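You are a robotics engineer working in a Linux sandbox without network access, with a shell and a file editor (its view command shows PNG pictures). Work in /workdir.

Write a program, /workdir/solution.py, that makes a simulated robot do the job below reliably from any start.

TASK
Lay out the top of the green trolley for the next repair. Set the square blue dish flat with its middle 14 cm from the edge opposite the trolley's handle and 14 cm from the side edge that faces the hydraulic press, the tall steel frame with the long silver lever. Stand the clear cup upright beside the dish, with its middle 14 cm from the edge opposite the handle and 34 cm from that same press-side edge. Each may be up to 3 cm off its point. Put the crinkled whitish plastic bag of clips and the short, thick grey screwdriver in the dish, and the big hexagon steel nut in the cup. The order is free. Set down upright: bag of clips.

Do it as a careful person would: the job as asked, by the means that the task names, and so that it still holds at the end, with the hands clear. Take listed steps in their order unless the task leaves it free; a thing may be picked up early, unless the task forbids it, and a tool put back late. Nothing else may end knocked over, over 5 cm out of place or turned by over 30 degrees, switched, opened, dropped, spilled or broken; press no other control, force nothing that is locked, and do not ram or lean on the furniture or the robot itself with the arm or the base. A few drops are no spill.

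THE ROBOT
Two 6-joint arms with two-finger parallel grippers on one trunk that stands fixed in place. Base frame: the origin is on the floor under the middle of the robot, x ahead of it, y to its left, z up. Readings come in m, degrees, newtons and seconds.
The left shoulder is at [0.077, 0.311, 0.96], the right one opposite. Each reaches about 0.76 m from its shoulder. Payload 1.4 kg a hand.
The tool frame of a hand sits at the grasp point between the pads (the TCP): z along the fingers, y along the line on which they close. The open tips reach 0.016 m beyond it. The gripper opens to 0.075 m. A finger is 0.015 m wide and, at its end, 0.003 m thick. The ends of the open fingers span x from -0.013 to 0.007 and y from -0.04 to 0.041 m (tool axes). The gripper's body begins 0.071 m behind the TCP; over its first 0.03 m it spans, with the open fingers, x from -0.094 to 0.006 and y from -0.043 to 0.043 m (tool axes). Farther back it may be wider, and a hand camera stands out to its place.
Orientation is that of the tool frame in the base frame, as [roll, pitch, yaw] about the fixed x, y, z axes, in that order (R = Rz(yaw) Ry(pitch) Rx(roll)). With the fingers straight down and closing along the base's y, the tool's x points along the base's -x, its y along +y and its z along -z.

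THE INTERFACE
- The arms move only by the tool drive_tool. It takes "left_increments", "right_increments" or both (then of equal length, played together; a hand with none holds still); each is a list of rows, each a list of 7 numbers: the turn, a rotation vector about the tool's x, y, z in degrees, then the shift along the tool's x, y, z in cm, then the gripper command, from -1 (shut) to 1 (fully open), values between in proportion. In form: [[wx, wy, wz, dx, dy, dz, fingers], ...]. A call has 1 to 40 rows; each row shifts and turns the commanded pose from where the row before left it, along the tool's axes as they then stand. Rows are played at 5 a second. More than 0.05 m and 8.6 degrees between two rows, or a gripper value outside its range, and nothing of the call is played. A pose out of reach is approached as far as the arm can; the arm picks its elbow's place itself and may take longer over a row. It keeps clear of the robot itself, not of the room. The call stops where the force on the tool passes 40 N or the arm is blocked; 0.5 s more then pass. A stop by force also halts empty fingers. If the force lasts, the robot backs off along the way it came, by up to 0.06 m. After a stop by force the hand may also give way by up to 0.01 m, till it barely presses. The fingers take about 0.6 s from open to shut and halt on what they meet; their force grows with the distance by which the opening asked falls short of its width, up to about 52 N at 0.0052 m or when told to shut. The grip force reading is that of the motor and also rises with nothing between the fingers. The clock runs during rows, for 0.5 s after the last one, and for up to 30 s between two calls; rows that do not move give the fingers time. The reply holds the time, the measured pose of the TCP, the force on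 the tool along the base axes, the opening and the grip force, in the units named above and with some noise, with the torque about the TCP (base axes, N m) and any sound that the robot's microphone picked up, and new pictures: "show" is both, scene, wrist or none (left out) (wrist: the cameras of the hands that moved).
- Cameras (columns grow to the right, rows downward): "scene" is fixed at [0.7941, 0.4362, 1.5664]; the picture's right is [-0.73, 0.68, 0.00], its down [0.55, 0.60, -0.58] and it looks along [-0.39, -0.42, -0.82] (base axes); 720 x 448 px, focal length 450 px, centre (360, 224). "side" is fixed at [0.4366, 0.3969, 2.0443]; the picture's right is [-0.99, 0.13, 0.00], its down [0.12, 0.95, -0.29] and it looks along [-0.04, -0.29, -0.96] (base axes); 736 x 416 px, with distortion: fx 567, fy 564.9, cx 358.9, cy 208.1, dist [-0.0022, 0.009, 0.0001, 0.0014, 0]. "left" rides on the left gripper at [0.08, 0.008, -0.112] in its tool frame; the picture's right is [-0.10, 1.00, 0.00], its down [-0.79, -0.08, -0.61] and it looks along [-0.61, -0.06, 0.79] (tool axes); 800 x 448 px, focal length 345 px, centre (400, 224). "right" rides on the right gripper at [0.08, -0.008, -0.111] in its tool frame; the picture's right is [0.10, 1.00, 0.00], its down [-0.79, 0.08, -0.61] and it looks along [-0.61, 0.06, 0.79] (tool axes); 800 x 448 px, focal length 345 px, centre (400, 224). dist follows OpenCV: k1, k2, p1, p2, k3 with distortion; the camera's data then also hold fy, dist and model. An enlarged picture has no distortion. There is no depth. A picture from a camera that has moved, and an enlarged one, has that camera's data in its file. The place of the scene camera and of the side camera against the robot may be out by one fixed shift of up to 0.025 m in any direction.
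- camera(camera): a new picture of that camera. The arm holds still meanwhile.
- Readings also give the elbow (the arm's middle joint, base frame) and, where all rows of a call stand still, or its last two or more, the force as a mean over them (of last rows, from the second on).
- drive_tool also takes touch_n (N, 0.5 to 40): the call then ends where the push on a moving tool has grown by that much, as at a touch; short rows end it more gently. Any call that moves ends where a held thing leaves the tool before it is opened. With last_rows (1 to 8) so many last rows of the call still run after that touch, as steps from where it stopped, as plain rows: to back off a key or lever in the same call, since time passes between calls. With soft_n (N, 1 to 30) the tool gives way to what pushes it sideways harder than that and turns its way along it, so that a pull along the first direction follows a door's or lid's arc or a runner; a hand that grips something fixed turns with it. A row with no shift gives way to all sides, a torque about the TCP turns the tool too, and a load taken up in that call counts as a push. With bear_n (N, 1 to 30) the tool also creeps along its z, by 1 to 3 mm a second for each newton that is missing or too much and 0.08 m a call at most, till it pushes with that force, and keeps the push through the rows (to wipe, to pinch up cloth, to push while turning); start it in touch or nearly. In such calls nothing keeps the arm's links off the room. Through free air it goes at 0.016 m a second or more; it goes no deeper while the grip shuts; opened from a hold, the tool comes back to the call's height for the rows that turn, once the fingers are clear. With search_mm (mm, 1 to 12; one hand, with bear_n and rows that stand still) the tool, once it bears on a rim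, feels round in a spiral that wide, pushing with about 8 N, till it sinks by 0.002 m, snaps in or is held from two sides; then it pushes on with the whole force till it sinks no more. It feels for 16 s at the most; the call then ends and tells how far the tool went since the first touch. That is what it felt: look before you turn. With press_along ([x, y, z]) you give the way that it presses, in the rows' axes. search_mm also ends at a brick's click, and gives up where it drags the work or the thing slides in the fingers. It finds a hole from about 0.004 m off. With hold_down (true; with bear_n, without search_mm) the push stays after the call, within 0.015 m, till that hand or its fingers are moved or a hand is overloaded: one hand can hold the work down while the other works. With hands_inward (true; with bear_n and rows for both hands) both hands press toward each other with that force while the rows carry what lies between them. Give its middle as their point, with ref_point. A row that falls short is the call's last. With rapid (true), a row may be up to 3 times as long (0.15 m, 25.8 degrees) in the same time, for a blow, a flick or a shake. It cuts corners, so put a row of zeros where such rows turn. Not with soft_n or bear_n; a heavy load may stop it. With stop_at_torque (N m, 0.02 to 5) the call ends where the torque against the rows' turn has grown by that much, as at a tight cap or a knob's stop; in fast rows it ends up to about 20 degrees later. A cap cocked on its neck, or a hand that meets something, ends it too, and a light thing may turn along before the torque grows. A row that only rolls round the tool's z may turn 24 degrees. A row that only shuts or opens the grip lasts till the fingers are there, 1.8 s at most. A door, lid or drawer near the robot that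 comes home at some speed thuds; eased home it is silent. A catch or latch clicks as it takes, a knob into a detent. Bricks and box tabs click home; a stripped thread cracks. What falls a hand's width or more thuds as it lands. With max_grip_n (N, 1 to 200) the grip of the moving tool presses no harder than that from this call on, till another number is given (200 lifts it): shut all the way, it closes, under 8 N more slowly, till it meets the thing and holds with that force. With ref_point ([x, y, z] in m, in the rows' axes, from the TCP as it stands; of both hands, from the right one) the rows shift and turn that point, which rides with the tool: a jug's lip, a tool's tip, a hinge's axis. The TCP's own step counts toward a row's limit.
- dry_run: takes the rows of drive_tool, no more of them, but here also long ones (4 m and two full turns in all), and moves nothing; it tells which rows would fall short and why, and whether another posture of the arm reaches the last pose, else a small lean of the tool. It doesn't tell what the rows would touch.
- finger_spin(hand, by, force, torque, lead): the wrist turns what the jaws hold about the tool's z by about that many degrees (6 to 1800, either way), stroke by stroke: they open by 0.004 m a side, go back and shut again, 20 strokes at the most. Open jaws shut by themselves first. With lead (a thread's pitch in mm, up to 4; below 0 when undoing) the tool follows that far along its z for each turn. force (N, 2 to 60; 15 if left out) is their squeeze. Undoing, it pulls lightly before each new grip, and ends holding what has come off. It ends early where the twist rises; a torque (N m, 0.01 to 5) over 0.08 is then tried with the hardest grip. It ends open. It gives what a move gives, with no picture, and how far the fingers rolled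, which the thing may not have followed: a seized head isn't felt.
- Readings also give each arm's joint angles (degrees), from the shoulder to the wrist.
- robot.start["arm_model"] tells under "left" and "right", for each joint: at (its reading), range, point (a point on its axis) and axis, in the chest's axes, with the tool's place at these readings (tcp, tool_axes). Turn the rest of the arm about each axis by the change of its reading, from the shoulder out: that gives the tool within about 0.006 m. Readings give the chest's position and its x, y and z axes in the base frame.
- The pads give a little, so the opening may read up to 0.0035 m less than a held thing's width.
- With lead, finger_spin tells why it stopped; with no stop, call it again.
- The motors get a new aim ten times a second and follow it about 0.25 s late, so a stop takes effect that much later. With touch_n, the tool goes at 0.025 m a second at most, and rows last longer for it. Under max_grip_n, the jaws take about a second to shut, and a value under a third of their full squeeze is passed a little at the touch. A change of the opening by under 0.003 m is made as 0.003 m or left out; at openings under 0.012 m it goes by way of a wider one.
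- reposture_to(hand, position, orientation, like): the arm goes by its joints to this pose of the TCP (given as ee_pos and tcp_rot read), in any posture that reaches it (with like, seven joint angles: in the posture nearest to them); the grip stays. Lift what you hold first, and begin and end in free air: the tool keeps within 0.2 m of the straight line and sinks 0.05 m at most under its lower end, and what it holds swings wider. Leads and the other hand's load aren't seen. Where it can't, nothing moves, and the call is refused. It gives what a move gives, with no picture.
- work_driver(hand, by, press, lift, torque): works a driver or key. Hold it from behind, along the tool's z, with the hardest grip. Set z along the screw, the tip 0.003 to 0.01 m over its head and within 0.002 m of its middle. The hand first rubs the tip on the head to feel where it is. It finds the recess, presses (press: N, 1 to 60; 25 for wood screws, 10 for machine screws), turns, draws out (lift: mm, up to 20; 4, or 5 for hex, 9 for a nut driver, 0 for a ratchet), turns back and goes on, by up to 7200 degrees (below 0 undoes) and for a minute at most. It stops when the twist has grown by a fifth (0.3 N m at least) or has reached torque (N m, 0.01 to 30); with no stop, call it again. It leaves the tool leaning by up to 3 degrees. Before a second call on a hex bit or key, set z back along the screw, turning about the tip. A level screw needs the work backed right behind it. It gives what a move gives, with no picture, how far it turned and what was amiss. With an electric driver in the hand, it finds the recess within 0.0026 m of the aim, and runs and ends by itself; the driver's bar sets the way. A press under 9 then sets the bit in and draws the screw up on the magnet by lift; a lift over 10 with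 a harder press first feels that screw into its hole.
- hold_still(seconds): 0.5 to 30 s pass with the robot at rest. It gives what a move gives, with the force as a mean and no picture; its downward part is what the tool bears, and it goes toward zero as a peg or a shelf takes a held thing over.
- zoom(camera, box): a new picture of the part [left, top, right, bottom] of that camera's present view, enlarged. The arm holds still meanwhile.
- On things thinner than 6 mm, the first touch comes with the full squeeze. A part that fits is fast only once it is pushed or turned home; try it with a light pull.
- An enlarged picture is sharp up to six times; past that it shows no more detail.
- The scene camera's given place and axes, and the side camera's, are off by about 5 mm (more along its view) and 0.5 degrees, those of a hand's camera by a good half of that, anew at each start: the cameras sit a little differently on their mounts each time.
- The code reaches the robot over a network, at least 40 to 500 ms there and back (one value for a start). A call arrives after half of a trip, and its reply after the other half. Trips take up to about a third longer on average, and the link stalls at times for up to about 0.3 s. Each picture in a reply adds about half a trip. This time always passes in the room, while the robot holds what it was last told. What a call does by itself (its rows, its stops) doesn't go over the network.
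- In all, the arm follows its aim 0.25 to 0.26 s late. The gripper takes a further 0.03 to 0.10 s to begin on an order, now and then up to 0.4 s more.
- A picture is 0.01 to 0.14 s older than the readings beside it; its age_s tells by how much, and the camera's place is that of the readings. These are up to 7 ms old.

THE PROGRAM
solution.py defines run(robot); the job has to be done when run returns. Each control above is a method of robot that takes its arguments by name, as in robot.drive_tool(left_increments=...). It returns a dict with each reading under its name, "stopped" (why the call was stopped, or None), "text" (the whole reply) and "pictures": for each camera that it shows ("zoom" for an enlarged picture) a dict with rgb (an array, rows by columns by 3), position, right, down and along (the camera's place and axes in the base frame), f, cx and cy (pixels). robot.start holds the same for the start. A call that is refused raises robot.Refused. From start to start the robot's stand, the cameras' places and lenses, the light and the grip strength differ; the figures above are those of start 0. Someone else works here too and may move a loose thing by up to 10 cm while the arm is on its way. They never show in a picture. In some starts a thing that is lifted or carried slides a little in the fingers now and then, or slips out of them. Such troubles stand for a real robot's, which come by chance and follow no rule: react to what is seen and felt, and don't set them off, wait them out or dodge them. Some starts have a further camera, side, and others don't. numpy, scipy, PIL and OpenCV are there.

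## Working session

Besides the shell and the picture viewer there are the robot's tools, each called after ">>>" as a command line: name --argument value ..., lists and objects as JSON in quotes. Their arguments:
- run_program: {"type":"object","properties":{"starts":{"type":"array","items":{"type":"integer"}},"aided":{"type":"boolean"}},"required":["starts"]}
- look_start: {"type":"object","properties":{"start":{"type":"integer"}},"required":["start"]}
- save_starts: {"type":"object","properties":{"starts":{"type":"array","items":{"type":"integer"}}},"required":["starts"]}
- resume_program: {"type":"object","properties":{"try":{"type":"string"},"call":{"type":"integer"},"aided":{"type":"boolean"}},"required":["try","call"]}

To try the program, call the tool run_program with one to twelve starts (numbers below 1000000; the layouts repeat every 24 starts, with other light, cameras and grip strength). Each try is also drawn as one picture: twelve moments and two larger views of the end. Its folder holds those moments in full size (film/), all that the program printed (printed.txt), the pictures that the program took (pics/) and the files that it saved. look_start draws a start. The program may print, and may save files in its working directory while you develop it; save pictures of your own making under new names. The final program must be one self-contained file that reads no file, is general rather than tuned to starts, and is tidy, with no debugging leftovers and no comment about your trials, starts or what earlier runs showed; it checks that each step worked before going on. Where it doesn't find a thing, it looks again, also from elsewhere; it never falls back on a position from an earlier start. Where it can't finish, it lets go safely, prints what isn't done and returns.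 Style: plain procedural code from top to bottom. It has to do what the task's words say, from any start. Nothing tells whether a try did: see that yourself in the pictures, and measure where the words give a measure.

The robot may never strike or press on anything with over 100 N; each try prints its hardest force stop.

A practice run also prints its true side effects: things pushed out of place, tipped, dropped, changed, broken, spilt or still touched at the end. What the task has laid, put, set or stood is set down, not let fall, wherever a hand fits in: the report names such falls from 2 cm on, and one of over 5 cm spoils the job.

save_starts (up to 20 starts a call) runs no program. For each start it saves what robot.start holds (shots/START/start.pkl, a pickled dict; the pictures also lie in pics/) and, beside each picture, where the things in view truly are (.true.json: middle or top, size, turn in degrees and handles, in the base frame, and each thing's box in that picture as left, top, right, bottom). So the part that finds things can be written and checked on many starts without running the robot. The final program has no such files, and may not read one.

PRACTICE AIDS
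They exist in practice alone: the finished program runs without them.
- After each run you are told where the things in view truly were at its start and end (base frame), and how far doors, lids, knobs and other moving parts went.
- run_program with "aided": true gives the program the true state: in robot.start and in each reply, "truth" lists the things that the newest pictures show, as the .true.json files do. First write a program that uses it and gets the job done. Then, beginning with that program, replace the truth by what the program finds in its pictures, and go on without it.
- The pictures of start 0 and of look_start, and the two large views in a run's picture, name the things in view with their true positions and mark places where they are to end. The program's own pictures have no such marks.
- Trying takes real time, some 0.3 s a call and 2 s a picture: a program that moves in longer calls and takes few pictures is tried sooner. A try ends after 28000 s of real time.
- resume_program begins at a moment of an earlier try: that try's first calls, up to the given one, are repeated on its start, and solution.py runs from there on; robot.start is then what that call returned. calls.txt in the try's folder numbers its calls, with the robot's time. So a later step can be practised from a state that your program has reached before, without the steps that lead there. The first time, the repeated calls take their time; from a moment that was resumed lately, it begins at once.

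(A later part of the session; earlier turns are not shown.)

```bash
cd /workdir && sed -n 420,900p solution.py
```

```text
        scale = view["f"] / ((place[:3] - view["p"]) @ view["R"][:, 2])
        lengths = np.r_[0, np.linalg.norm(pixels[np.roll(hull, -1)] - pixels[hull], axis=1).cumsum()]
        stops = np.linspace(0, lengths[-1], int(np.clip(lengths[-1] / (0.004 * scale), 8, 120)), endpoint=False)
        k = np.searchsorted(lengths, stops, "right") - 1
        a, b = hull[k], np.roll(hull, -1)[k]
        share = ((stops - lengths[k]) / np.diff(lengths)[k])[:, None]
        points.append(corners[a] * (1 - share) + corners[b] * share)
        outward.append((pixels[b] - pixels[a])[:, ::-1] * [1, -1] / np.diff(lengths)[k, None] * scale)
    return np.vstack(points), np.vstack(outward)


def cup_mouth(view, places):
    """How well a thin bright ring, the cup's mouth, shows at each place."""
    step = max(0.003, 2.2 * np.linalg.norm(view["p"] - places[0, :3]) / view["f"])
    inner, on, outer = (project(view, placed(round_ring(r, r, CUP_HEIGHT, 36), places))
                        for r in CUP_MOUTH - 0.001 + np.array([-step, 0, step]))
    shine = view["light"] - view["g_b"]
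    ridge = sample(shine, on) - np.maximum(sample(shine, inner), sample(shine, outer))
    return (np.clip(ridge / 0.15, -0.3, 1) * sample(~view["hidden"], on)).mean(-1)


def nut_face(view, places, says):
    """How well a bright ring round a dark hole, the nut's upper face, shows at each place."""
    hole, face, beyond = (project(view, placed(round_ring(r, r, NUT_HEIGHT, 12), places))
                          for r in (0.0035, 0.012, 0.0185))
    depth = sample(view["light"], face) - sample(view["light"], hole).mean(-1, keepdims=True)
    bright = sample(says, face)
    edge = bright.mean(-1) - sample(says, beyond).mean(-1)
    return (np.clip(depth / 1.2, 0, 1) * np.maximum(bright, 0)).mean(-1) + 0.15 * edge


def nut_flats(view, places, says):
    """How well three bright flats, the upper ones of a nut that lies on its side, show at each place."""
    across = [(-0.0195, 0.0143), (-0.013, 0.0205), (0, NUT_WIDTH), (0.013, 0.0205), (0.0195, 0.0143)]
    points = np.array([[x, y, z] for x in (-0.0165, -0.0115, 0, 0.0115, 0.0165) for y, z in across])
    on_nut = np.pad(np.ones((3, 3), bool), 1).ravel()
    shown = sample(says, project(view, placed(points, places)))
    return np.maximum(shown, 0.2 * shown)[:, on_nut].mean(1) - np.maximum(shown, 0)[:, ~on_nut].mean(1)


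def cup_is_filled(views, things):
    """Whether most views show sharp edges on the cup's even floor, through its mouth or through its wall."""
    cup = things["cup"]["place"][:3]
    spots = cup + grid(*[np.linspace(-0.035, 0.035, 71)] * 2, [0.004]).reshape(71, 71, 3)
    others = [part for name in things if name not in ("cup", "nut", "dish") for part in thing_parts(things[name])]
    edges = []
    for view in views:
        pixels = project(view, spots)
        at_mouth = spots + (view["p"] - spots) * CUP_HEIGHT / view["p"][2]
        on_floor, in_mouth = (np.linalg.norm((points - cup)[..., :2], axis=-1) for points in (spots, at_mouth))
        free = sample(~(view["hidden"] | silhouette(view, others, 3)), pixels) > 0.99
        free = cv2.erode(np.uint8(free & (on_floor < 0.029) & (np.abs(in_mouth - CUP_MOUTH) > 0.005)), np.ones((5, 5)))
        if free.sum() > 700:
            slope = np.hypot(*np.gradient(cv2.GaussianBlur(sample(view["light"], pixels), (0, 0), 1)))
            edges.append(np.percentile(slope[free > 0], 92))
    return len(edges) > 0 and np.median(edges) > 0.025


def rest_height(places, others):
    """The height of what lies under each place: the top's floor or the dish's."""
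    if "dish" not in others:
        return np.zeros(len(places))
    dish = others["dish"]["place"]
    return DISH_FLOOR * (np.abs((places[:, :2] - dish[:2]) @ yawed(dish[3])[:2, :2]).max(1) < DISH_HALF)


def fit_thing(views, name, shape, things):
    """The place where a shape best matches the views, with the mark that each view gives it."""
    earlier, others = things.get(name), {other: things[other] for other in things if other != name}
    says = [evidence(view, name, others) for view in views]
    body = SHAPES[shape][0].reshape(-1, 3)
    middle = (body.min(0) + body.max(0)) / 2
    spots = SKINS[shape][np.random.default_rng(0).choice(len(SKINS[shape]), 60)]
    spots = middle + (spots - middle) * np.linspace(0.6, 1, 60)[:, None]
    step = 0.003 if name in ("cup", "nut") else 0.01
    headings = np.arange(0, 180, 30) if shape == "lying nut" else np.arange(0, SYMMETRY[shape], 15)
    nut_mark = nut_flats if shape == "lying nut" else nut_face
    cells = grid(*(np.arange(-half + 0.01, half, step) for half in TOP_HALF))
    if earlier is not None and earlier["seen"]:
        cells = cells[np.linalg.norm(cells - earlier["place"][:2], axis=1) < 0.14]

    def full(trials):
        return np.c_[trials[:, :2], rest_height(trials, others), trials[:, 2]]

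    def rough(trials):
        places = full(trials)
        if name == "nut":
            return sum(nut_mark(view, places, image) for view, image in zip(views, says))
        points = placed(spots, places)
        return sum(sample(image, project(view, points)).mean(-1)
                   + (2 * cup_mouth(view, places) if shape == "cup" else 0) for view, image in zip(views, says))

    def close(trials, outlines, reaches):
        places, marks = full(trials), np.zeros((len(views), len(trials)))
        for k, (view, image, (points, outward)) in enumerate(zip(views, says, outlines)):
            if name == "nut":
                marks[k] = nut_mark(view, places, image)
            elif len(points):
                pixels = project(view, placed(points, places))
                edge = np.mean([sample(image, pixels - r * outward) - sample(image, pixels + r * outward)
                                for r in reaches], (0, 2)) / 2
                marks[k] = 0.5 * edge + cup_mouth(view, places) if shape == "cup" else edge
        return marks

    trials = np.vstack([np.c_[cells, np.full(len(cells), heading)] for heading in headings])
    values = np.concatenate([rough(chunk) for chunk in np.array_split(trials, 1 + len(trials) // 5000)])
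    starts = [trials[values.argmax()]]
    if shape == "screwdriver":
        starts.append(starts[0] + [*(yawed(starts[0][2])[:2, 0] * -0.04), 180])
    if earlier is not None:
        starts.append(earlier["place"][[0, 1, 3]])
    weights = np.array([1 / np.sqrt(np.linalg.norm(view["p"] - [*starts[-1][:2], 0.04])) for view in views])
    fits = []
    for best in starts:
        for reaches, spread in (((0.002, 0.005, 0.01), step * 0.6), ((0.0015, 0.003), 0.002)):
            outlines = [outline(view, shape, full(best[None])[0]) for view in views]
            swing = 0 if len(headings) == 1 else 8 if name == "nut" else spread * 1200
            best, value = climb(lambda t: weights @ close(t, outlines, reaches), best, [spread, spread, swing], 7, 80)
        fits.append((value, best, close(best[None], outlines, reaches)[:, 0]))
    _, best, marks = max(fits, key=lambda fit: fit[0])
    return {"shape": shape, "place": full(best[None])[0], "marks": marks}


def find_lever(views):
    """The two ends of the press's silver lever beside the top, and how clearly it shows."""
    def ends(trials):
        return np.stack([np.c_[np.full(len(trials), x), trials[:, k:k + 2]] for x, k in ((-0.2, 0), (0.3, 2))], 1)

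    def band(trials):
        points = np.moveaxis(np.linspace(*np.moveaxis(ends(trials), 1, 0), 30), 0, 1)
        total = 0
        for view, image in zip(views, steel):
            across = np.cross(points - view["p"], points[:, -1:] - points[:, :1])
            across /= np.linalg.norm(across, axis=-1, keepdims=True)
            left, on_left, on_right, right = (sample(image, project(view, points + k * across))
                                              for k in (-0.02, -0.005, 0.005, 0.02))
            total = total + ((on_left + on_right) / 2 - np.maximum(left, right)).mean(-1)
        return total

    steel = [np.float32((np.abs(view["paint"][1] - 0.385 - view["g_b"]) < 0.055)
                        & (np.abs(view["paint"][0] - 0.115 - view["g_r"]) < 0.07)
                        & (view["light"] > view["paint"][2] - 0.6)) for view in views]
    outs, heights = np.arange(0.28, 0.46, 0.012), np.arange(0.04, 0.3, 0.025)
    trials = np.vstack([grid(side * outs, heights, side * outs, heights) for side in (-1, 1)])
    trials = trials[np.abs(trials[:, 0] - trials[:, 2]) < 0.05]
    best, clarity = climb(band, trials[band(trials).argmax()], [0.006, 0.012, 0.006, 0.012])
    return ends(best[None])[0], clarity


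def fit_fingers(view, gap):
    """How far the fingertips lie from where a hand camera (told in the tool frame) expects them, or None."""
    corners = np.array([[0.007, 0.0065, -0.0065], [0.007, 0.0028, 0.013], [0.007, 0, 0.013],
                        [-0.0065, 0, 0.013], [-0.019, 0, -0.0015]]) + [0, gap / 2, 0]
    counts = (14, 5, 10, 8)
    edge = np.vstack([np.linspace(a, b, n) for a, b, n in zip(corners, corners[1:], counts)])
    points = np.vstack([edge * [1, side, 1] for side in (-1, 1)])
    along = np.vstack([side * np.diff(project(view, corners * [1, side, 1]), axis=0).repeat(counts, 0)
                       for side in (-1, 1)])
    outward = along[:, ::-1] * [-1, 1] / np.linalg.norm(along, axis=1, keepdims=True)
    shade = np.sqrt(view["rgb"][..., 1])

    def contrast(shifts, reach):
        pixels = project(view, points + shifts[:, None])
        steps = np.tanh((sample(shade, pixels + reach * outward) - sample(shade, pixels - reach * outward)) / 5)
        return steps.reshape(len(shifts), 2, -1).mean(2)

    trials = grid(*[np.arange(-0.009, 0.0091, 0.001)] * 3)
    shift, _ = climb(lambda t: contrast(t, 1.2).mean(1), trials[contrast(trials, 2.5).mean(1).argmax()], [0.001] * 3)
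    return shift if contrast(shift[None], 1.2).min() > 0.55 and np.abs(shift).max() < 0.012 else None


# ---------------------------------------------------------------- the arms

JOINTS = [0, 1, 3, 4, 5, 6]
FRICTION = np.array([0.18, 0.68, 0.33, 0.3, 0.22, 0.25])   # degrees by which each joint trails its aim
FINGERS_DOWN = np.diag([-1.0, 1.0, -1.0])
FULL_GAP = 0.075
TRUNK_FRONT, TRUNK_LEDGE = 0.205, -0.055   # a hand's camera keeps ahead of this or above that, in the chest's frame


def make_arm(start, side, base):
    """An arm with its chain of joints told in the trolley frame; base is the base frame's pose there."""
    model = start["arm_model"][side]
    chest = base @ frame(start["chest position"], np.transpose(start["chest axes"]))
    axes = np.array(model["axis"])[JOINTS] @ chest[:3, :3].T
    chain = {"at": np.array(model["at"])[JOINTS], "range": np.array(model["range"])[JOINTS].T + [[1.5], [-1.5]],
             "axis": axes / np.linalg.norm(axes, axis=1, keepdims=True),
             "point": posed(np.array(model["point"])[JOINTS], chest),
             "tool": chest @ frame(model["tcp"], turn(turn_of(np.transpose(model["tool_axes"]))))}
    arm = {"side": side, "told": chain, "true": chain, "chest": chest, "fingers": 1.0,
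           "sightings": [], "tip shifts": []}
    read(arm, start)
    aim_where_it_is(arm)
    outward = 1 if side == "left" else -1
    arm["rest"] = chest @ frame([0.25, 0.38 * outward, 0.055], FINGERS_DOWN)
    return arm


def read(arm, reply):
    arm["angles"] = np.array(reply[arm["side"] + "_joint angles"])[JOINTS]
    arm["gap"] = reply[arm["side"] + "_finger_gap"]
    arm["push"] = reply[arm["side"] + "_contact_force"][2]
    arm["slipped"] = "left the tool" in (reply.get("stopped") or "")


def aim_where_it_is(arm):
    arm["aim"], arm["lead"] = arm["angles"], np.zeros(6)


def forward(chain, angles):
    """The tool's pose, its change for a degree of each joint, and the joints' places."""
    link, axes, points = frame(np.zeros(angles.shape[:-1] + (3,)), np.eye(3)), [], []
    for k, (axis, point) in enumerate(zip(chain["axis"], chain["point"])):
        axes.append(link[..., :3, :3] @ axis)
        points.append(link[..., :3, :3] @ point + link[..., :3, 3])
        swing = turn(np.multiply.outer(angles[..., k] - chain["at"][k], axis))
        link = link @ frame(point - swing @ point, swing)
    tool, axes, points = link @ chain["tool"], np.stack(axes, -2), np.stack(points, -2)
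    rates = np.concatenate([np.radians(np.cross(axes, tool[..., None, :3, 3] - points)), axes], -1)
    return tool, np.swapaxes(rates, -1, -2), points


def inverse(chain, goal, angles, rounds=22):
    """The joint angles within range that come nearest to a pose (or each of a stack), and by what they miss it."""
    weights, (low, high) = np.repeat([1, 0.0018], 3), chain["range"]
    angles = np.broadcast_to(angles, goal.shape[:-2] + (6,))
    for _ in range(rounds):
        tool, rates, _ = forward(chain, angles)
        miss, rates = pose_gap(tool, goal) * weights, rates * weights[:, None]
        pull = (miss[..., None, :] @ rates)[..., 0, :]
        free = ~((angles <= low) & (pull < 0) | (angles >= high) & (pull > 0))
        rates = rates * free[..., None, :]
        step = np.linalg.solve(np.swapaxes(rates, -1, -2) @ rates + 2e-8 * np.eye(6), (pull * free)[..., None])[..., 0]
        angles = np.clip(angles + step / np.maximum(1, np.abs(step).max(-1, keepdims=True) / 20), low, high)
        if np.abs(step).max() < 0.01:
            break
    return angles, np.linalg.norm(miss, axis=-1)


def reach_margin(arm, poses):
    """Degrees that the joints have left at each pose; below zero where it is out of reach or meets the trunk.

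    Those of the elbow count less toward its stretched end, where the hand is hard to steer."""
    chain = arm["true"]
    angles, miss = inverse(chain, poses, chain["at"] * [0, 1, 1, 1, 1, 0])
    left = np.minimum((angles - chain["range"][0]) / [1, 1, 4, 1, 1, 1], chain["range"][1] - angles)
    camera = np.linalg.inv(arm["chest"]) @ forward(arm["told"], angles)[0] @ arm["mount"]
    clear = (camera[..., 0, 3] > TRUNK_FRONT) | (camera[..., 2, 3] > TRUNK_LEDGE)
    return np.where((miss < 0.001) & clear, left.min(-1), -1)


def hand_pose(arm):
    return forward(arm["true"], arm["angles"])[0]


def attitude(arm, pose):
    """Heading, lean and roll of the hand against the chest."""
    return Rotation.from_matrix(arm["chest"][:3, :3].T @ pose[:3, :3] @ FINGERS_DOWN).as_euler("ZYX", degrees=True)


def between(arm, start, end, shares):
    """Poses on the straight way between two, turning the way round that the wrist allows."""
    shares = np.asarray(shares)[:, None]
    angles = (1 - shares) * attitude(arm, start) + shares * attitude(arm, end)
    axes = arm["chest"][:3, :3] @ Rotation.from_euler("ZYX", angles, degrees=True).as_matrix() @ FINGERS_DOWN
    return frame((1 - shares) * start[:3, 3] + shares * end[:3, 3], axes)


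def calibrate(arms):
    """Corrects the arms' chains by the poses at which their cameras have truly been seen to be."""
    doubt = np.r_[[0.025] * 3, np.tile(np.repeat([2.5, 0.003, 1.0], [6, 3, 3]), len(arms))]
    noise = np.repeat([0.0015, 0.3], 3)
    rows, sides = [np.diag(1 / doubt)], [np.zeros(len(doubt))]
    for k, arm in enumerate(arms):
        for angles, camera in arm["sightings"]:
            tool, rates, _ = forward(arm["told"], angles)
            row = np.zeros((6, len(doubt)))
            row[:3, :3] = np.eye(3)
            row[:, 3 + 12 * k:15 + 12 * k] = np.hstack([rates, np.kron(np.eye(2), tool[:3, :3])])
            rows.append(row / noise[:, None])
            sides.append(pose_gap(tool, camera @ np.linalg.inv(camera_mount(arm))) / noise)
    errors = np.linalg.lstsq(np.vstack(rows), np.concatenate(sides), rcond=None)[0]
    for k, arm in enumerate(arms):
        told, shift, own = arm["told"], errors[:3], errors[3 + 12 * k:15 + 12 * k]
        true = {**told, "at": told["at"] - own[:6], "point": told["point"] + shift,
                "tool": frame(shift, np.eye(3)) @ told["tool"] @ frame(own[6:9], turn(own[9:]))}
        for angles, camera in arm["sightings"][-1:]:
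            seen = camera @ np.linalg.inv(camera_mount(arm))
            true["tool"] = true["tool"] @ np.linalg.inv(forward(true, angles)[0]) @ seen
        arm["true"] = true


def camera_mount(arm):
    """The pose of the hand's camera against its fingers."""
    shift = np.median(arm["tip shifts"], 0) if arm["tip shifts"] else np.zeros(3)
    return frame(-shift, np.eye(3)) @ arm["mount"]


def arm_parts(arm):
    """Convex point sets that cover the links and the hand."""
    tool, _, points = forward(arm["true"], arm["angles"])
    ball = grid(*[[-1, -0.3, 0.3, 1]] * 3)
    ball *= 0.06 / np.linalg.norm(ball, axis=1, keepdims=True)
    links = [np.vstack([a + ball, b + ball]) for a, b in zip(points[1:4], points[2:5])]
    return [posed(part.reshape(-1, 3), tool) for part in hand_parts(arm["gap"])] + links


def play(robot, arm, aims, **options):
    """Plays joint aims as rows of the tool; returns the last reply, in which falling short counts as a stop."""
    for first in range(0, len(aims), 40):
        poses = forward(arm["told"], np.vstack([arm["aim"], aims[first:first + 40]]))[0]
        steps = np.linalg.inv(poses[:-1]) @ poses[1:]
        rows = np.c_[turn_of(steps[:, :3, :3]), 100 * steps[:, :3, 3], np.full(len(steps), arm["fingers"])]
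        reply = robot.drive_tool(**{arm["side"] + "_increments": rows.tolist()}, **options)
        if "out of reach" in reply["text"] and not reply["stopped"]:
            reply = {**reply, "stopped": "out of reach"}
        read(arm, reply)
        arm["aim"] = aims[first:first + 40][-1]
        if reply["stopped"] or np.abs(arm["aim"] - arm["angles"]).max() > 6:
            aim_where_it_is(arm)
            break
    return reply


def drive(robot, arm, poses, stride=0.026, **options):
    """Takes the hand through poses, aiming ahead by what friction and load hold back; False if stopped."""
    way = [hand_pose(arm)]
    for pose in poses:
        swing = np.abs(attitude(arm, pose) - attitude(arm, way[-1])).sum()
        count = int(max(np.linalg.norm(pose_gap(way[-1], pose)[:3]) / stride, swing / min(4.5, 250 * stride))) + 2
        shares = np.arange(1, count + 1) / count
        way += list(between(arm, way[-1], pose, shares * shares * (3 - 2 * shares)))
    angles, aims = arm["angles"], [arm["aim"]]
    loaded = arm["fingers"] == -1
    sag = np.clip(arm["aim"] - angles - arm["lead"], *np.array([-1, 1]) * (4 if loaded else 1.5))
    for pose in way[1:]:
        step = inverse(arm["true"], pose, angles)[0] - angles
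        angles = angles + step
        arm["lead"] = np.clip(arm["lead"] + 3 * step, -FRICTION, FRICTION)
        sag = sag if loaded else sag * np.exp(-np.abs(step).max() / 6)
        aim = angles + arm["lead"] + sag
        row = pose_gap(*forward(arm["told"], np.array([aims[-1], aim]))[0])
        pieces = 1 + int(max(np.linalg.norm(row[:3]) / 0.046, np.linalg.norm(row[3:]) / 8))
        aims += list(np.linspace(aims[-1], aim, pieces + 1)[1:])
    try:
        return not play(robot, arm, np.array(aims[1:]), **options)["stopped"]
    except robot.Refused:
        return False


def settle(robot, arm, pose, within=0.0025):
    """Corrects the hand's pose till it is this near; False if it stays well off."""
    for _ in range(4):
        now = hand_pose(arm)
        shift, swing = np.linalg.norm(pose_gap(now, pose).reshape(2, 3), axis=1)
        if shift < within and swing < 3:
            break
        if not drive(robot, arm, [pose if swing > 2 else frame(pose[:3, 3], now[:3, :3])], 0.008):
            return False
    return np.linalg.norm(pose_gap(hand_pose(arm), pose)[:3]) < within + 0.005


def set_fingers(robot, arm, gap, **options):
    arm["fingers"] = 2 * gap / FULL_GAP - 1
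    return play(robot, arm, np.array([arm["aim"]] * 3), **options)


# ---------------------------------------------------------------- looking

NAMES = ("dish", "carton", "cup", "nut", "bag", "screwdriver")
LEAST_MARK = {"dish": 0.15, "carton": 0.15, "cup": 0.45, "nut": 0.8, "lying nut": 0.7, "bag": 0.25, "screwdriver": 0.3}


def zoom_box(view):
    """The part of a fixed camera's picture that holds the top and what stands on it."""
    corners = project(view, grid([-0.28, 0.28], [-0.3, 0.3], [0, 0.08]))
    height, width = view["light"].shape
    return np.clip(np.r_[corners.min(0), corners.max(0)], 0, [width, height] * 2).astype(int).tolist()


def set_up(robot, start):
    """Finds the trolley and the press, maps the top's floor and places the cameras against it; None if it can't."""
    wide = {camera: make_view(picture) for camera, picture in start["pictures"].items()}
    fixed = [camera for camera in wide if camera not in ("left", "right")]
    trolley, handle = max((find_trolley(wide[camera]) for camera in fixed), key=lambda found: found[1])
    if handle < 30:
        trolley, handle = max((find_trolley(view) for view in wide.values()), key=lambda found: found[1])
    if handle < 30:
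        return None
    base = np.linalg.inv(frame_at(trolley))
    wide = {camera: seen_from(view, base @ camera_pose(view)) for camera, view in wide.items()}
    cells = map_points().shape[:2]
    bench = {"robot": robot, "base": base, "things": {}, "fixed": {}, "lever": [], "misses": [], "cleared for": None,
             "arms": [make_arm(start, side, base) for side in ("left", "right")],
             "floor": {"pattern": np.zeros(cells, np.float32), "known": np.zeros(cells, bool)}}
    rims = []
    for camera in fixed:
        view = make_view(robot.zoom(camera=camera, box=zoom_box(wide[camera]))["pictures"]["zoom"])
        told = base @ camera_pose(view)
        rims.append((*fit_rim(seen_from(view, told)), camera, told))
    for view, quality, camera, told in sorted(rims, key=lambda rim: -rim[1]):
        if bench["fixed"]:
            view = register(bench["floor"], seen_from(view, told), 0.02, 1.5)
        if view is not None and (bench["fixed"] or quality > 0.12):
            extend_map(bench["floor"], view)
            bench["fixed"][camera] = {"box": zoom_box(wide[camera]), "pose": camera_pose(view)}
            wide[camera] = seen_from(wide[camera], camera_pose(view) @ np.linalg.inv(told) @ camera_pose(wide[camera]))
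    if not bench["fixed"]:
        return None
    for arm in bench["arms"]:
        arm["mount"] = np.linalg.inv(hand_pose(arm)) @ camera_pose(wide[arm["side"]])
    hands = [place_hand_view(bench, arm, wide[arm["side"]]) for arm in bench["arms"]]
    lever, clarity = find_lever([wide[camera] for camera in bench["fixed"]] + [view for view in hands if view])
    if clarity < 0.2:
        return None
    bench["press side"] = np.sign(lever[0, 1])
    lever = lever + np.outer([-0.1, 0.4], lever[1] - lever[0])
    bench["lever"] = [np.vstack([end + round_ring(0.014, 0.014, 0, 8)[:, ::-1] for end in lever])]
    return bench


def place_hand_view(bench, arm, view):
    """Places a hand's picture by the floor's pattern and corrects the arm by it; None where it can't."""
    if arm["gap"] > 0.02 and arm["fingers"] > -1 and len(arm["tip shifts"]) < 5:
        shift = fit_fingers(seen_from(view, arm["mount"]), arm["gap"])
        arm["tip shifts"] += [] if shift is None else [shift]
    view = seen_from(view, hand_pose(arm) @ camera_mount(arm))
    for doubt in ((0.005, 1.5), (0.015, 4)) if arm["sightings"] else ((0.02, 4),):
        registered = register(bench["floor"], view, *doubt)
        if registered is not None:
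            arm["sightings"].append((arm["angles"], camera_pose(registered)))
            calibrate(bench["arms"])
            return registered
    return None


def look(bench, arms, fixed=True):
    """New views, placed and coloured, from the cameras of these hands and from the fixed ones."""
    robot, views = bench["robot"], []
    for arm in arms:
        picture = play(robot, arm, arm["aim"][None], show="wrist")["pictures"][arm["side"]]
        view = place_hand_view(bench, arm, make_view(picture))
        arm["sighted"] = view is not None
        if view is not None:
            other = [part for each in bench["arms"] if each is not arm for part in arm_parts(each)]
            views.append(add_colours(view, arm_parts(arm)[:3] + other + bench["lever"]))
    for camera, known in bench["fixed"].items() if fixed else ():
        view = seen_from(make_view(robot.zoom(camera=camera, box=known["box"])["pictures"]["zoom"]), known["pose"])
        extend_map(bench["floor"], view)
        views.append(add_colours(view, [part for arm in bench["arms"] for part in arm_parts(arm)] + bench["lever"]))
    return views


def locate(bench, views, names):
    """Brings the places of these things up to date; returns those that are no longer where they were."""
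    things, moved = bench["things"], []
    for name in names if views else ():
        earlier = things.get(name)
        found = fit_thing(views, name, name if earlier is None else earlier["shape"], things)
        found["seen"] = found["marks"].max() >= LEAST_MARK[found["shape"]]
        if earlier is not None:
            earlier["seen"] = found["seen"]
            swing = wrapped(found["place"][3] - earlier["place"][3], SYMMETRY[found["shape"]])
            found["place"][3] = earlier["place"][3] + swing
            if found["seen"] and (np.linalg.norm(found["place"][:2] - earlier["place"][:2]) > 0.012 or abs(swing) > 12):
                moved.append(name)
        if found["seen"]:
            things[name] = found
    return moved


def search(bench, views):
    """Looks for all that hasn't been seen; the nut may also lie on its side, or in the cup."""
    things = bench["things"]
    locate(bench, views, [name for name in NAMES if not is_seen(bench, name)])
    if views and not is_seen(bench, "nut"):
        lying = fit_thing(views, "nut", "lying nut", things)
        if lying["marks"].max() >= LEAST_MARK["lying nut"]:
            things["nut"] = {**lying, "seen": True}
        elif is_seen(bench, "cup") and cup_is_filled(views, things):
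            things["nut"] = {**lying, "place": things["cup"]["place"].copy(), "seen": True}
```

```bash
cd /workdir && sed -n 900,1362p solution.py
```

```text
            things["nut"] = {**lying, "place": things["cup"]["place"].copy(), "seen": True}


def is_seen(bench, name):
    return name in bench["things"] and bench["things"][name]["seen"]


# ---------------------------------------------------------------- planning

# Where the fingers pinch each thing (in its own frame, closing along y) and at every how many degrees round it,
# how wide they open to take it, by how much to let it go, the openings at which they hold it, and with what force.
GRIPS = {
    "dish": {"spots": [(x, 0.097, 0.0165) for x in (0, -0.03, 0.03)], "every": 90,
             "take": 0.03, "free": 0.02, "held": (0.001, 0.012), "force": 40},
    "cup": {"spots": [(0, 0.0405, 0.087)], "every": 15,
            "take": 0.026, "free": 0.024, "held": (0.001, 0.01), "force": 14},
    "bag": {"spots": [(x, 0, 0.058) for x in (0, -0.015, 0.015)], "every": 360,
            "take": FULL_GAP, "free": FULL_GAP, "held": (0.025, 0.062), "force": 14},
    "screwdriver": {"spots": [(x, 0, 0.015) for x in (-0.018, -0.03, -0.005)], "every": 360,
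                    "take": 0.058, "free": 0.054, "held": (0.025, 0.047), "force": 25},
    "nut": {"spots": [(0, 0, 0.025)], "every": 30,
            "take": 0.05, "free": 0.037, "held": (0.021, 0.035), "force": 30},
    "lying nut": {"spots": [(0, 0, 0.014)], "every": 30,
                  "take": 0.054, "free": 0.046, "held": (0.021, 0.043), "force": 30},
}
PINCH = np.array([0, 0, 0.008])   # in the tool frame
ROOM_HALF, ROOM_CELL, ROOM_LEVEL = 0.4, 0.0025, 0.003
ENOUGH, AMPLE = 0.002, 0.02
LIFTS = (0.018, 0.045, 0.06, 0.12, 0.15)


def map_room(bench, left_out):
    """For each height, the level distance to the nearest obstacle that reaches up to it."""
    rim = np.array([box_ring(-TOP_HALF[0], TOP_HALF[0], -TOP_HALF[1], TOP_HALF[1], RIM_HEIGHT)] * 2)
    posts = grid(*(np.r_[-half + np.arange(0, 0.022, 0.002), half - np.arange(0, 0.022, 0.002)] for half in TOP_HALF),
                 [RIM_HEIGHT])
    points = [skin(rim, 0.002), posts]
    for name, thing in bench["things"].items():
        if name not in left_out:
            with_flap = [1, 1, 1.5 if name == "carton" else 1]
            points.append(placed(SKINS[thing["shape"]] * with_flap, thing["place"]))
    points = np.vstack(points)
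    places = np.arange(-ROOM_HALF, ROOM_HALF, ROOM_CELL) + ROOM_CELL / 2
    heights = np.zeros((len(places), len(places)))
    np.maximum.at(heights, tuple(((points[:, :2] + ROOM_HALF) / ROOM_CELL).astype(int).T), points[:, 2])
    heights[places > TOP_HALF[0] + 0.015] = 0.21
    heights[:, places * bench["press side"] > TOP_HALF[1] + 0.035] = 0.22
    levels = []
    for level in np.arange(0, 0.23, ROOM_LEVEL):
        free = np.uint8(heights < max(level - 0.002, 0.005))
        levels.append(cv2.distanceTransform(free, cv2.DIST_L2, 5) - cv2.distanceTransform(1 - free, cv2.DIST_L2, 5))
    return (np.minimum(levels, 200) - 0.5) * ROOM_CELL


def clearance(room, points, poses):
    """The least level distance between these points and any obstacle, at each of a stack of poses."""
    least = []
    for chunk in np.array_split(poses, 1 + len(poses) // 200):
        cells = (posed(points, chunk) + [ROOM_HALF, ROOM_HALF, 0]) / [ROOM_CELL, ROOM_CELL, ROOM_LEVEL]
        i, j, k = np.moveaxis(np.clip(cells.astype(int), 0, np.roll(room.shape, -1) - 1), -1, 0)
        least.append(room[k, i, j].min(-1))
    return np.concatenate(least)


def hand_points(gap):
    return np.vstack([skin(part, 0.005 if k < 2 else 0.012) for k, part in enumerate(hand_parts(gap))])


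def thing_points(shape):
    """Points on a thing's sides and sole."""
    parts = SHAPES[shape]
    soles = [skin(np.array([part[0], part[0] * 0 + part[0].mean(0)]), 0.012) for part in parts]
    return np.vstack([skin(part, 0.007) for part in parts] + soles)


def holds_on(shape):
    """Poses of the hand against a thing in which it can hold it, and how much each is disliked."""
    grip, holds, dislikes = GRIPS[shape], [], []
    headings = (0,) if "nut" in shape else (0, 180)
    for (k, spot), around, heading, lean in itertools.product(
            enumerate(grip["spots"]), range(0, 360, grip["every"]), headings, (10, 20, 30, 40)):
        axes = yawed(heading) @ turn([0, -lean, 0]) @ FINGERS_DOWN
        holds.append(frame_at([0, 0, 0, around]) @ frame(spot - axes @ PINCH, axes))
        askew = shape == "lying nut" and around % 90 > 0
        dislikes.append(0.003 * (k > 0) + 0.01 * askew + (0.001 if "nut" in shape else 0.00008) * abs(lean - 18))
    return np.array(holds), np.array(dislikes)


def plan_carry(room, arm, shape, hold, start, goal):
    """The lowest roomy way for the hand that takes a thing from above one place to above another.

    Returns its worth and its poses, or None."""
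    back = np.linalg.inv(hold)
    points = np.vstack([hand_points(GRIPS[shape]["held"][1]), posed(thing_points(shape), back)])
    aside = np.cross(UP, goal[:3] - start[:3])
    aside /= np.linalg.norm(aside) + 1e-9
    ways = []
    for lift in LIFTS:
        first, last = (raised(frame_at(place), max(0, lift - place[2])) @ hold for place in (start, goal))
        middle = ((first + last) @ back)[:3, 3] / 2
        for offset, turned in itertools.product((0, -0.02, 0.02, -0.045, 0.045, -0.08, 0.08), (0.5, 0, 1)):
            halfway = between(arm, first, last, [turned])[0] @ back
            via = frame(middle + offset * aside, halfway[:3, :3]) @ hold
            poses = np.vstack([between(arm, a, b, np.linspace(0, 1, 8)) for a, b in ((first, via), (via, last))])
            room_left = clearance(room, points, raised(poses, -0.01))
            if room_left[1:].min() > min(ENOUGH, max(room_left[0], -ENOUGH)):
                worth = (np.minimum(room_left, AMPLE).mean() + min(room_left.min(), AMPLE)
                         - 0.15 * lift - 0.02 * abs(offset) - 0.001 * (turned != 0.5))
                ways.append((worth, [first, via, last], poses))
    for worth, way, poses in sorted(ways, key=lambda way: -way[0])[:4]:
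        if reach_margin(arm, poses).min() >= 0:
            return worth, way
    return None


def plan_move(bench, name, goals, dislikes, least=ENOUGH, in_hand=None):
    """The best arm, hold, goal and way to bring a thing to one of the goals, or None.

    least is the room that the hand needs where it takes the thing; in_hand is the arm and the hold
    where the thing has already been taken up."""
    shape, place = bench["things"][name]["shape"], bench["things"][name]["place"]
    thing = frame_at(place)
    pick_map, room = map_room(bench, [name]), map_room(bench, [name] + contents(bench, name))
    taking, freeing = hand_points(GRIPS[shape]["take"]), hand_points(GRIPS[shape]["free"])
    goal_room = clearance(room, thing_points(shape), frame_at(goals))
    goals, dislikes, goal_room = (each[goal_room > ENOUGH] for each in (goals, dislikes, goal_room))
    options = []
    for arm in bench["arms"] if in_hand is None else in_hand[:1]:
        if in_hand is None:
            holds, hold_dislikes = holds_on(shape)
            pick_room = clearance(pick_map, taking, thing @ holds)
            pick_reach = np.minimum(reach_margin(arm, thing @ holds), reach_margin(arm, raised(thing @ holds, 0.045)))
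            for missed in bench["misses"]:
                if missed["name"] == name and missed["arm"] is arm:
                    hold_dislikes += 0.015 * (np.linalg.norm(pose_gap(holds, missed["hold"])[:, 3:], axis=1) < 12)
        else:
            holds, hold_dislikes, pick_room, pick_reach = in_hand[1][None], np.zeros(1), np.ones(1), np.full(1, 10)
        h, g = np.nonzero(((pick_room > least) & (pick_reach >= 0))[:, None] & np.ones(len(goals), bool))
        if len(h) == 0:
            continue
        puts = frame_at(goals[g]) @ holds[h]
        rooms = np.minimum([pick_room[h], clearance(room, freeing, puts), goal_room[g]], AMPLE)
        reach = np.minimum(pick_reach[h], reach_margin(arm, raised(puts, 0.02)))
        worth = (rooms.min(0) + 0.5 * rooms.sum(0) + 0.0009 * np.minimum(reach, 10) - hold_dislikes[h] - dislikes[g]
                 - (0.0003 if name == "dish" else 0.00003) * np.abs(wrapped(goals[g, 3] - place[3])))
        options += [(worth[k], arm, holds[h[k]], goals[g[k]])
                    for k in np.flatnonzero((rooms[1] > ENOUGH) & (reach >= 0))]
    plans = []
    for worth, arm, hold, goal in sorted(options, key=lambda option: -option[0])[:30]:
        carry = plan_carry(room, arm, shape, hold, place, goal)
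        if carry is not None:
            plans.append({"worth": worth + carry[0], "name": name, "arm": arm, "hold": hold,
                          "goal": goal, "way": carry[1], "home": home_spot(bench, name)})
        if len(plans) == 4:
            break
    return max(plans, key=lambda plan: plan["worth"], default=None)


# ---------------------------------------------------------------- the job

ORDER = ("dish", "bag", "screwdriver", "cup", "nut")
HOMES = {"bag": "dish", "screwdriver": "dish", "nut": "cup"}
FROM_PRESS_SIDE = {"dish": 0.14, "cup": 0.34}
FROM_FAR_EDGE = 0.14
NEAR_ENOUGH = 0.014


def asked_spot(bench, name):
    edge = TOP_HALF + RIM_HALF_WIDTH
    return np.array([FROM_FAR_EDGE - edge[0], bench["press side"] * (edge[1] - FROM_PRESS_SIDE[name])])


def home_spot(bench, name):
    """Where the thing that is to hold this one stands, as a shift of a place."""
    return bench["things"][HOMES[name]]["place"] * [1, 1, 0, 0] if name in HOMES else np.zeros(4)


def is_in(bench, name, home):
    things = bench["things"]
    if name not in things or home not in things:
        return False
    inverse_home = np.linalg.inv(frame_at(things[home]["place"]))
    if home == "cup":
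        return np.linalg.norm(posed(things[name]["place"][None, :3], inverse_home)[0, :2]) < CUP_FOOT
    points = posed(placed(SKINS[things[name]["shape"]], things[name]["place"]), inverse_home)
    return np.abs(points[:, :2]).max() < DISH_HALF + 0.003


def contents(bench, home):
    return [name for name in HOMES if home in FROM_PRESS_SIDE and is_in(bench, name, home)]


def is_done(bench, name):
    if not is_seen(bench, name):
        return False
    if name in HOMES:
        return is_in(bench, name, HOMES[name])
    return np.linalg.norm(bench["things"][name]["place"][:2] - asked_spot(bench, name)) < NEAR_ENOUGH


def goals_of(bench, name):
    """The places at which a thing may end, and how much each is disliked."""
    things = bench["things"]
    if name not in HOMES:
        headings = np.arange(0, 360, 90 if name == "dish" else 15)
        return grid(*asked_spot(bench, name)[:, None], [0], headings), np.zeros(len(headings))
    home = things[HOMES[name]]["place"]
    if name == "nut":
        return grid(*home[:2, None], [CUP_HEIGHT + 0.02], np.arange(0, 360, 30)), np.zeros(12)
    waiting = [other for other in ("bag", "screwdriver")
               if other != name and other in things and not is_in(bench, other, "dish")]
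    goals = np.array([[*placed(np.array([[0, side * y, DISH_FLOOR]]), home + [0, 0, 0, heading])[0], home[3] + heading]
                      for heading in range(0, 360, 90) for side in (-1, 1)
                      for y in ((0.05,) if waiting else (0.056, 0.05, 0.044, 0.038, 0.025, 0))])
    dislikes = np.zeros(len(goals))
    for other in waiting:
        dislikes -= 0.25 * np.linalg.norm(goals[:, :2] - things[other]["place"][:2], axis=1)
    return goals, dislikes


def deep_in_cup(above, hold, gap):
    """The lowest place for the nut, from one above the cup's middle, at which the opened fingers clear the wall."""
    points = posed(hand_points(gap), frame_at(above * [0, 0, 0, 1]) @ hold)
    shifts = grid(*[np.arange(-0.012, 0.013, 0.002)] * 2)
    outside = np.linalg.norm(points[:, :2] + shifts[:, None], axis=-1) > CUP_MOUTH - 0.005
    heights = CUP_HEIGHT + 0.003 - np.where(outside, points[:, 2], 1).min(1)
    best = np.argmin(heights + 0.2 * np.linalg.norm(shifts, axis=1))
    return np.r_[above[:2] + shifts[best], heights[best], above[3]]


def spare_places(bench, name, keep_from=None):
    """Free places on the top's floor near a thing, farther than it is from a spot, and how much each is disliked."""
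    things = bench["things"]
    place = things[name]["place"]
    goals = place * [1, 1, 0, 1] + grid(*[np.arange(-0.15, 0.16, 0.03)] * 2, [0], [0])
    good = (np.abs(goals[:, :2]) < TOP_HALF).all(1)
    good &= rest_height(goals, {key: things[key] for key in things if key != name}) == 0
    if keep_from is not None:
        good &= np.linalg.norm(goals[:, :2] - keep_from[:2], axis=1) > np.linalg.norm((place - keep_from)[:2]) + 0.05
    return goals[good], 0.15 * np.linalg.norm(goals[good, :2] - place[:2], axis=1)


def plan_clearing(bench, name):
    """A plan that sets another thing aside so that this one can be brought home, or None."""
    things = bench["things"]
    for spot in (things[name]["place"], goals_of(bench, name)[0].mean(0)):
        others = [other for other in ORDER if other != name and is_seen(bench, other)]
        for other in sorted(others, key=lambda other: np.linalg.norm((things[other]["place"] - spot)[:2]))[:2]:
            plan = plan_move(bench, other, *spare_places(bench, other, spot))
            if plan is not None:
                after = {**bench, "things": {**things, other: {**things[other], "place": plan["goal"]}}}
                if plan_move(after, name, *goals_of(after, name)) is not None:
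                    return plan
    return None


def plan_next(bench):
    """The plan for the first waiting thing that can be brought home, else for one that is in its way; or None."""
    waiting = [name for name in ORDER if not is_done(bench, name)
               and is_seen(bench, name) and is_seen(bench, HOMES.get(name, name))]
    waiting.sort(key=lambda name: name != bench["cleared for"])
    for name in waiting:
        plan = plan_move(bench, name, *goals_of(bench, name))
        if plan is not None:
            return plan
    for name in waiting:
        plan = plan_move(bench, name, *goals_of(bench, name), least=-ENOUGH) or plan_clearing(bench, name)
        if plan is not None:
            bench["cleared for"] = name
            return plan
    return None


# ---------------------------------------------------------------- handling

TRAVEL_HEIGHT = 0.19
MOST_MOVES = 24


def at_height(pose, height):
    return raised(pose, max(0, height - pose[2, 3]))


def park(robot, arm):
    """Takes the empty hand straight up and back to its place beside the work."""
    pose = hand_pose(arm)
    if np.linalg.norm(pose_gap(pose, arm["rest"])[:3]) < 0.04:
        return
    if pose[2, 3] < TRAVEL_HEIGHT:
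        drive(robot, arm, [raised(pose, 0.035)], 0.008)
        drive(robot, arm, [at_height(pose, TRAVEL_HEIGHT + 0.01)], 0.02)
    arm["fingers"] = 1.0
    drive(robot, arm, [arm["rest"]])


def second_sight(robot):
    """The start's readings and pictures taken anew, with both arms swung out of the cameras' way."""
    sight = {**robot.start, "pictures": {}}
    for side in ("left", "right"):
        park(robot, make_arm(robot.start, side, np.eye(4)))
    for camera in robot.start["pictures"]:
        reply = robot.camera(camera=camera)
        sight = {**sight, **reply, "pictures": {**sight["pictures"], **reply["pictures"]}}
    return sight


def vantage(bench, spot):
    """An arm and a pose of its hand from which its camera looks down on a spot."""
    options = []
    for arm, short in itertools.product(bench["arms"], np.arange(0.05, 0.4, 0.05)):
        way = spot - arm["true"]["point"][0, :2]
        axes = yawed(np.degrees(np.arctan2(way[1], way[0]))) @ turn([0, -30, 0]) @ FINGERS_DOWN
        pose = frame([*(spot - short * way / np.linalg.norm(way)), TRAVEL_HEIGHT + 0.03], axes)
        options.append((min(reach_margin(arm, pose), 4) - 10 * short - np.linalg.norm(way), arm, pose))
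    return max(options, key=lambda option: option[0])[1:]


def survey(bench):
    """Finds everything afresh with both hands out of the way, and looks from above for what is missing."""
    robot, things = bench["robot"], bench["things"]
    for arm in bench["arms"]:
        park(robot, arm)
    for name, thing in things.items():
        thing.update(shape=name, seen=False)
    search(bench, look(bench, bench["arms"]))
    spots = [things[name]["place"][:2] for name in ORDER if name in things and not is_seen(bench, name)]
    for spot in spots + list(grid([-0.11, 0.11], [-0.12, 0.12])):
        if all(is_seen(bench, name) for name in ORDER):
            break
        arm, pose = vantage(bench, spot)
        drive(robot, arm, [pose])
        search(bench, look(bench, [arm]))
        park(robot, arm)


def take(bench, plan):
    """Comes down on a thing, looking again on the way, and shuts the fingers; returns the hold, or None."""
    robot, things, name, arm = bench["robot"], bench["things"], plan["name"], plan["arm"]
    shape = things[name]["shape"]
    grip = GRIPS[shape]

    def grasp():
        return frame_at(things[name]["place"]) @ plan["hold"]

    def missed():
        bench["misses"].append(plan)

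    above = SKINS[shape][:, 2].max() + things[name]["place"][2] + 0.035
    sighted, seen = False, any(miss["name"] == name for miss in bench["misses"])
    for height, stride in ((TRAVEL_HEIGHT, 0.026), (above, 0.015)):
        if not drive(robot, arm, [at_height(grasp(), height)], stride):
            return missed()
        if locate(bench, look(bench, [arm]), NAMES):
            return None
        sighted, seen = sighted or arm["sighted"], seen or is_seen(bench, name)
        arm["fingers"] = 2 * grip["take"] / FULL_GAP - 1
    if not (sighted and seen and settle(robot, arm, at_height(grasp(), above - 0.008))
            and drive(robot, arm, [raised(grasp(), 0.004)], 0.006, touch_n=16)):
        return missed()
    look(bench, [arm], fixed=False)
    if not settle(robot, arm, grasp()):
        return missed()
    set_fingers(robot, arm, 0, max_grip_n=grip["force"])
    if not is_held(arm, shape):
        set_fingers(robot, arm, grip["take"])
        return missed()
    return np.linalg.inv(frame_at(things[name]["place"])) @ hand_pose(arm)


def is_held(arm, shape):
    least, most = GRIPS[shape]["held"]
    return least <= arm["gap"] <= most


def is_lost(arm):
    return arm["slipped"] or arm["gap"] < 0.001


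def ride_along(bench, name, arm, hold):
    """Tells a held thing and its contents at the places to which the hand has brought them."""
    things, pose = bench["things"], hand_pose(arm) @ np.linalg.inv(hold)
    old = things[name]["place"]
    swing = wrapped(np.degrees(np.arctan2(pose[1, 0], pose[0, 0])) - old[3])
    change = frame_at([*pose[:3, 3], old[3] + swing]) @ np.linalg.inv(frame_at(old))
    for each in [name] + contents(bench, name):
        place = things[each]["place"]
        things[each]["place"] = np.r_[posed(place[None, :3], change)[0], place[3] + swing]


def carry(bench, plan, hold):
    """Carries the held thing to above its goal, planning anew where the room has changed.

    Returns the place at which to set it down, or None where it has slipped out."""
    robot, things, name, arm = bench["robot"], bench["things"], plan["name"], plan["arm"]
    shape = things[name]["shape"]
    others = [each for each in NAMES if each not in [name] + contents(bench, name)]
    for _ in range(4):
        first, *rest = (pose @ np.linalg.inv(plan["hold"]) @ hold for pose in plan["way"])
        arrived = (drive(robot, arm, [first], 0.008) and is_held(arm, shape)
                   and settle(robot, arm, first, 0.006) and drive(robot, arm, rest, 0.018))
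        ride_along(bench, name, arm, hold)
        if is_lost(arm):
            return None
        if not is_held(arm, shape):
            break
        moved = locate(bench, look(bench, [arm]), others)
        ride_along(bench, name, arm, hold)
        if arrived and not moved:
            return plan["goal"] + home_spot(bench, name) - plan["home"]
        plan = (plan_move(bench, name, *goals_of(bench, name), in_hand=(arm, hold))
                or plan_move(bench, name, *spare_places(bench, name), in_hand=(arm, hold)))
        if plan is None:
            break
    return things[name]["place"] * [1, 1, 0, 1]


def set_down(robot, arm, pose):
    """Lowers the hand to a pose, at the end in short steps till what it holds is borne, and stops pressing."""
    height = hand_pose(arm)[2, 3] - pose[2, 3]
    settle(robot, arm, raised(pose, height), 0.004)
    if height > 0.025 and not is_lost(arm) and drive(robot, arm, [raised(pose, 0.019)], 0.008, touch_n=16):
        settle(robot, arm, raised(pose, 0.016), 0.003)
    for height in (0.007, 0.001, -0.003):
        if is_lost(arm) or not drive(robot, arm, [raised(pose, height)], 0.004):
            break
        held_up = hand_pose(arm)[2, 3] - pose[2, 3] - height
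        if arm["push"] + 1000 * held_up > 10:
            break
    play(robot, arm, arm["angles"][None])
    arm["lead"] = np.zeros(6)


def move(bench, plan):
    """Takes a thing up, carries it, sets it down and lets go."""
    robot, name, arm = bench["robot"], plan["name"], plan["arm"]
    hold = take(bench, plan)
    if hold is None:
        return
    shape = bench["things"][name]["shape"]
    goal = carry(bench, plan, hold)
    if goal is not None:
        if goal[2] > CUP_HEIGHT:
            goal = deep_in_cup(goal, hold, GRIPS[shape]["free"])
        set_down(robot, arm, frame_at(goal) @ hold)
        ride_along(bench, name, arm, hold)
    set_fingers(robot, arm, GRIPS[shape]["free"])


def run(robot):
    bench = set_up(robot, robot.start) or set_up(robot, second_sight(robot))
    if bench is None:
        print("Nothing is done: the trolley or the press beside it wasn't found.")
        return
    survey(bench)
    for _ in range(MOST_MOVES):
        plan = plan_next(bench)
        if plan is None:
            break
        move(bench, plan)
        survey(bench)
    for name in ORDER:
        if not is_done(bench, name):
            print(f"Not done: the {name}", "isn't in its place." if is_seen(bench, name) else "wasn't found.")
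```

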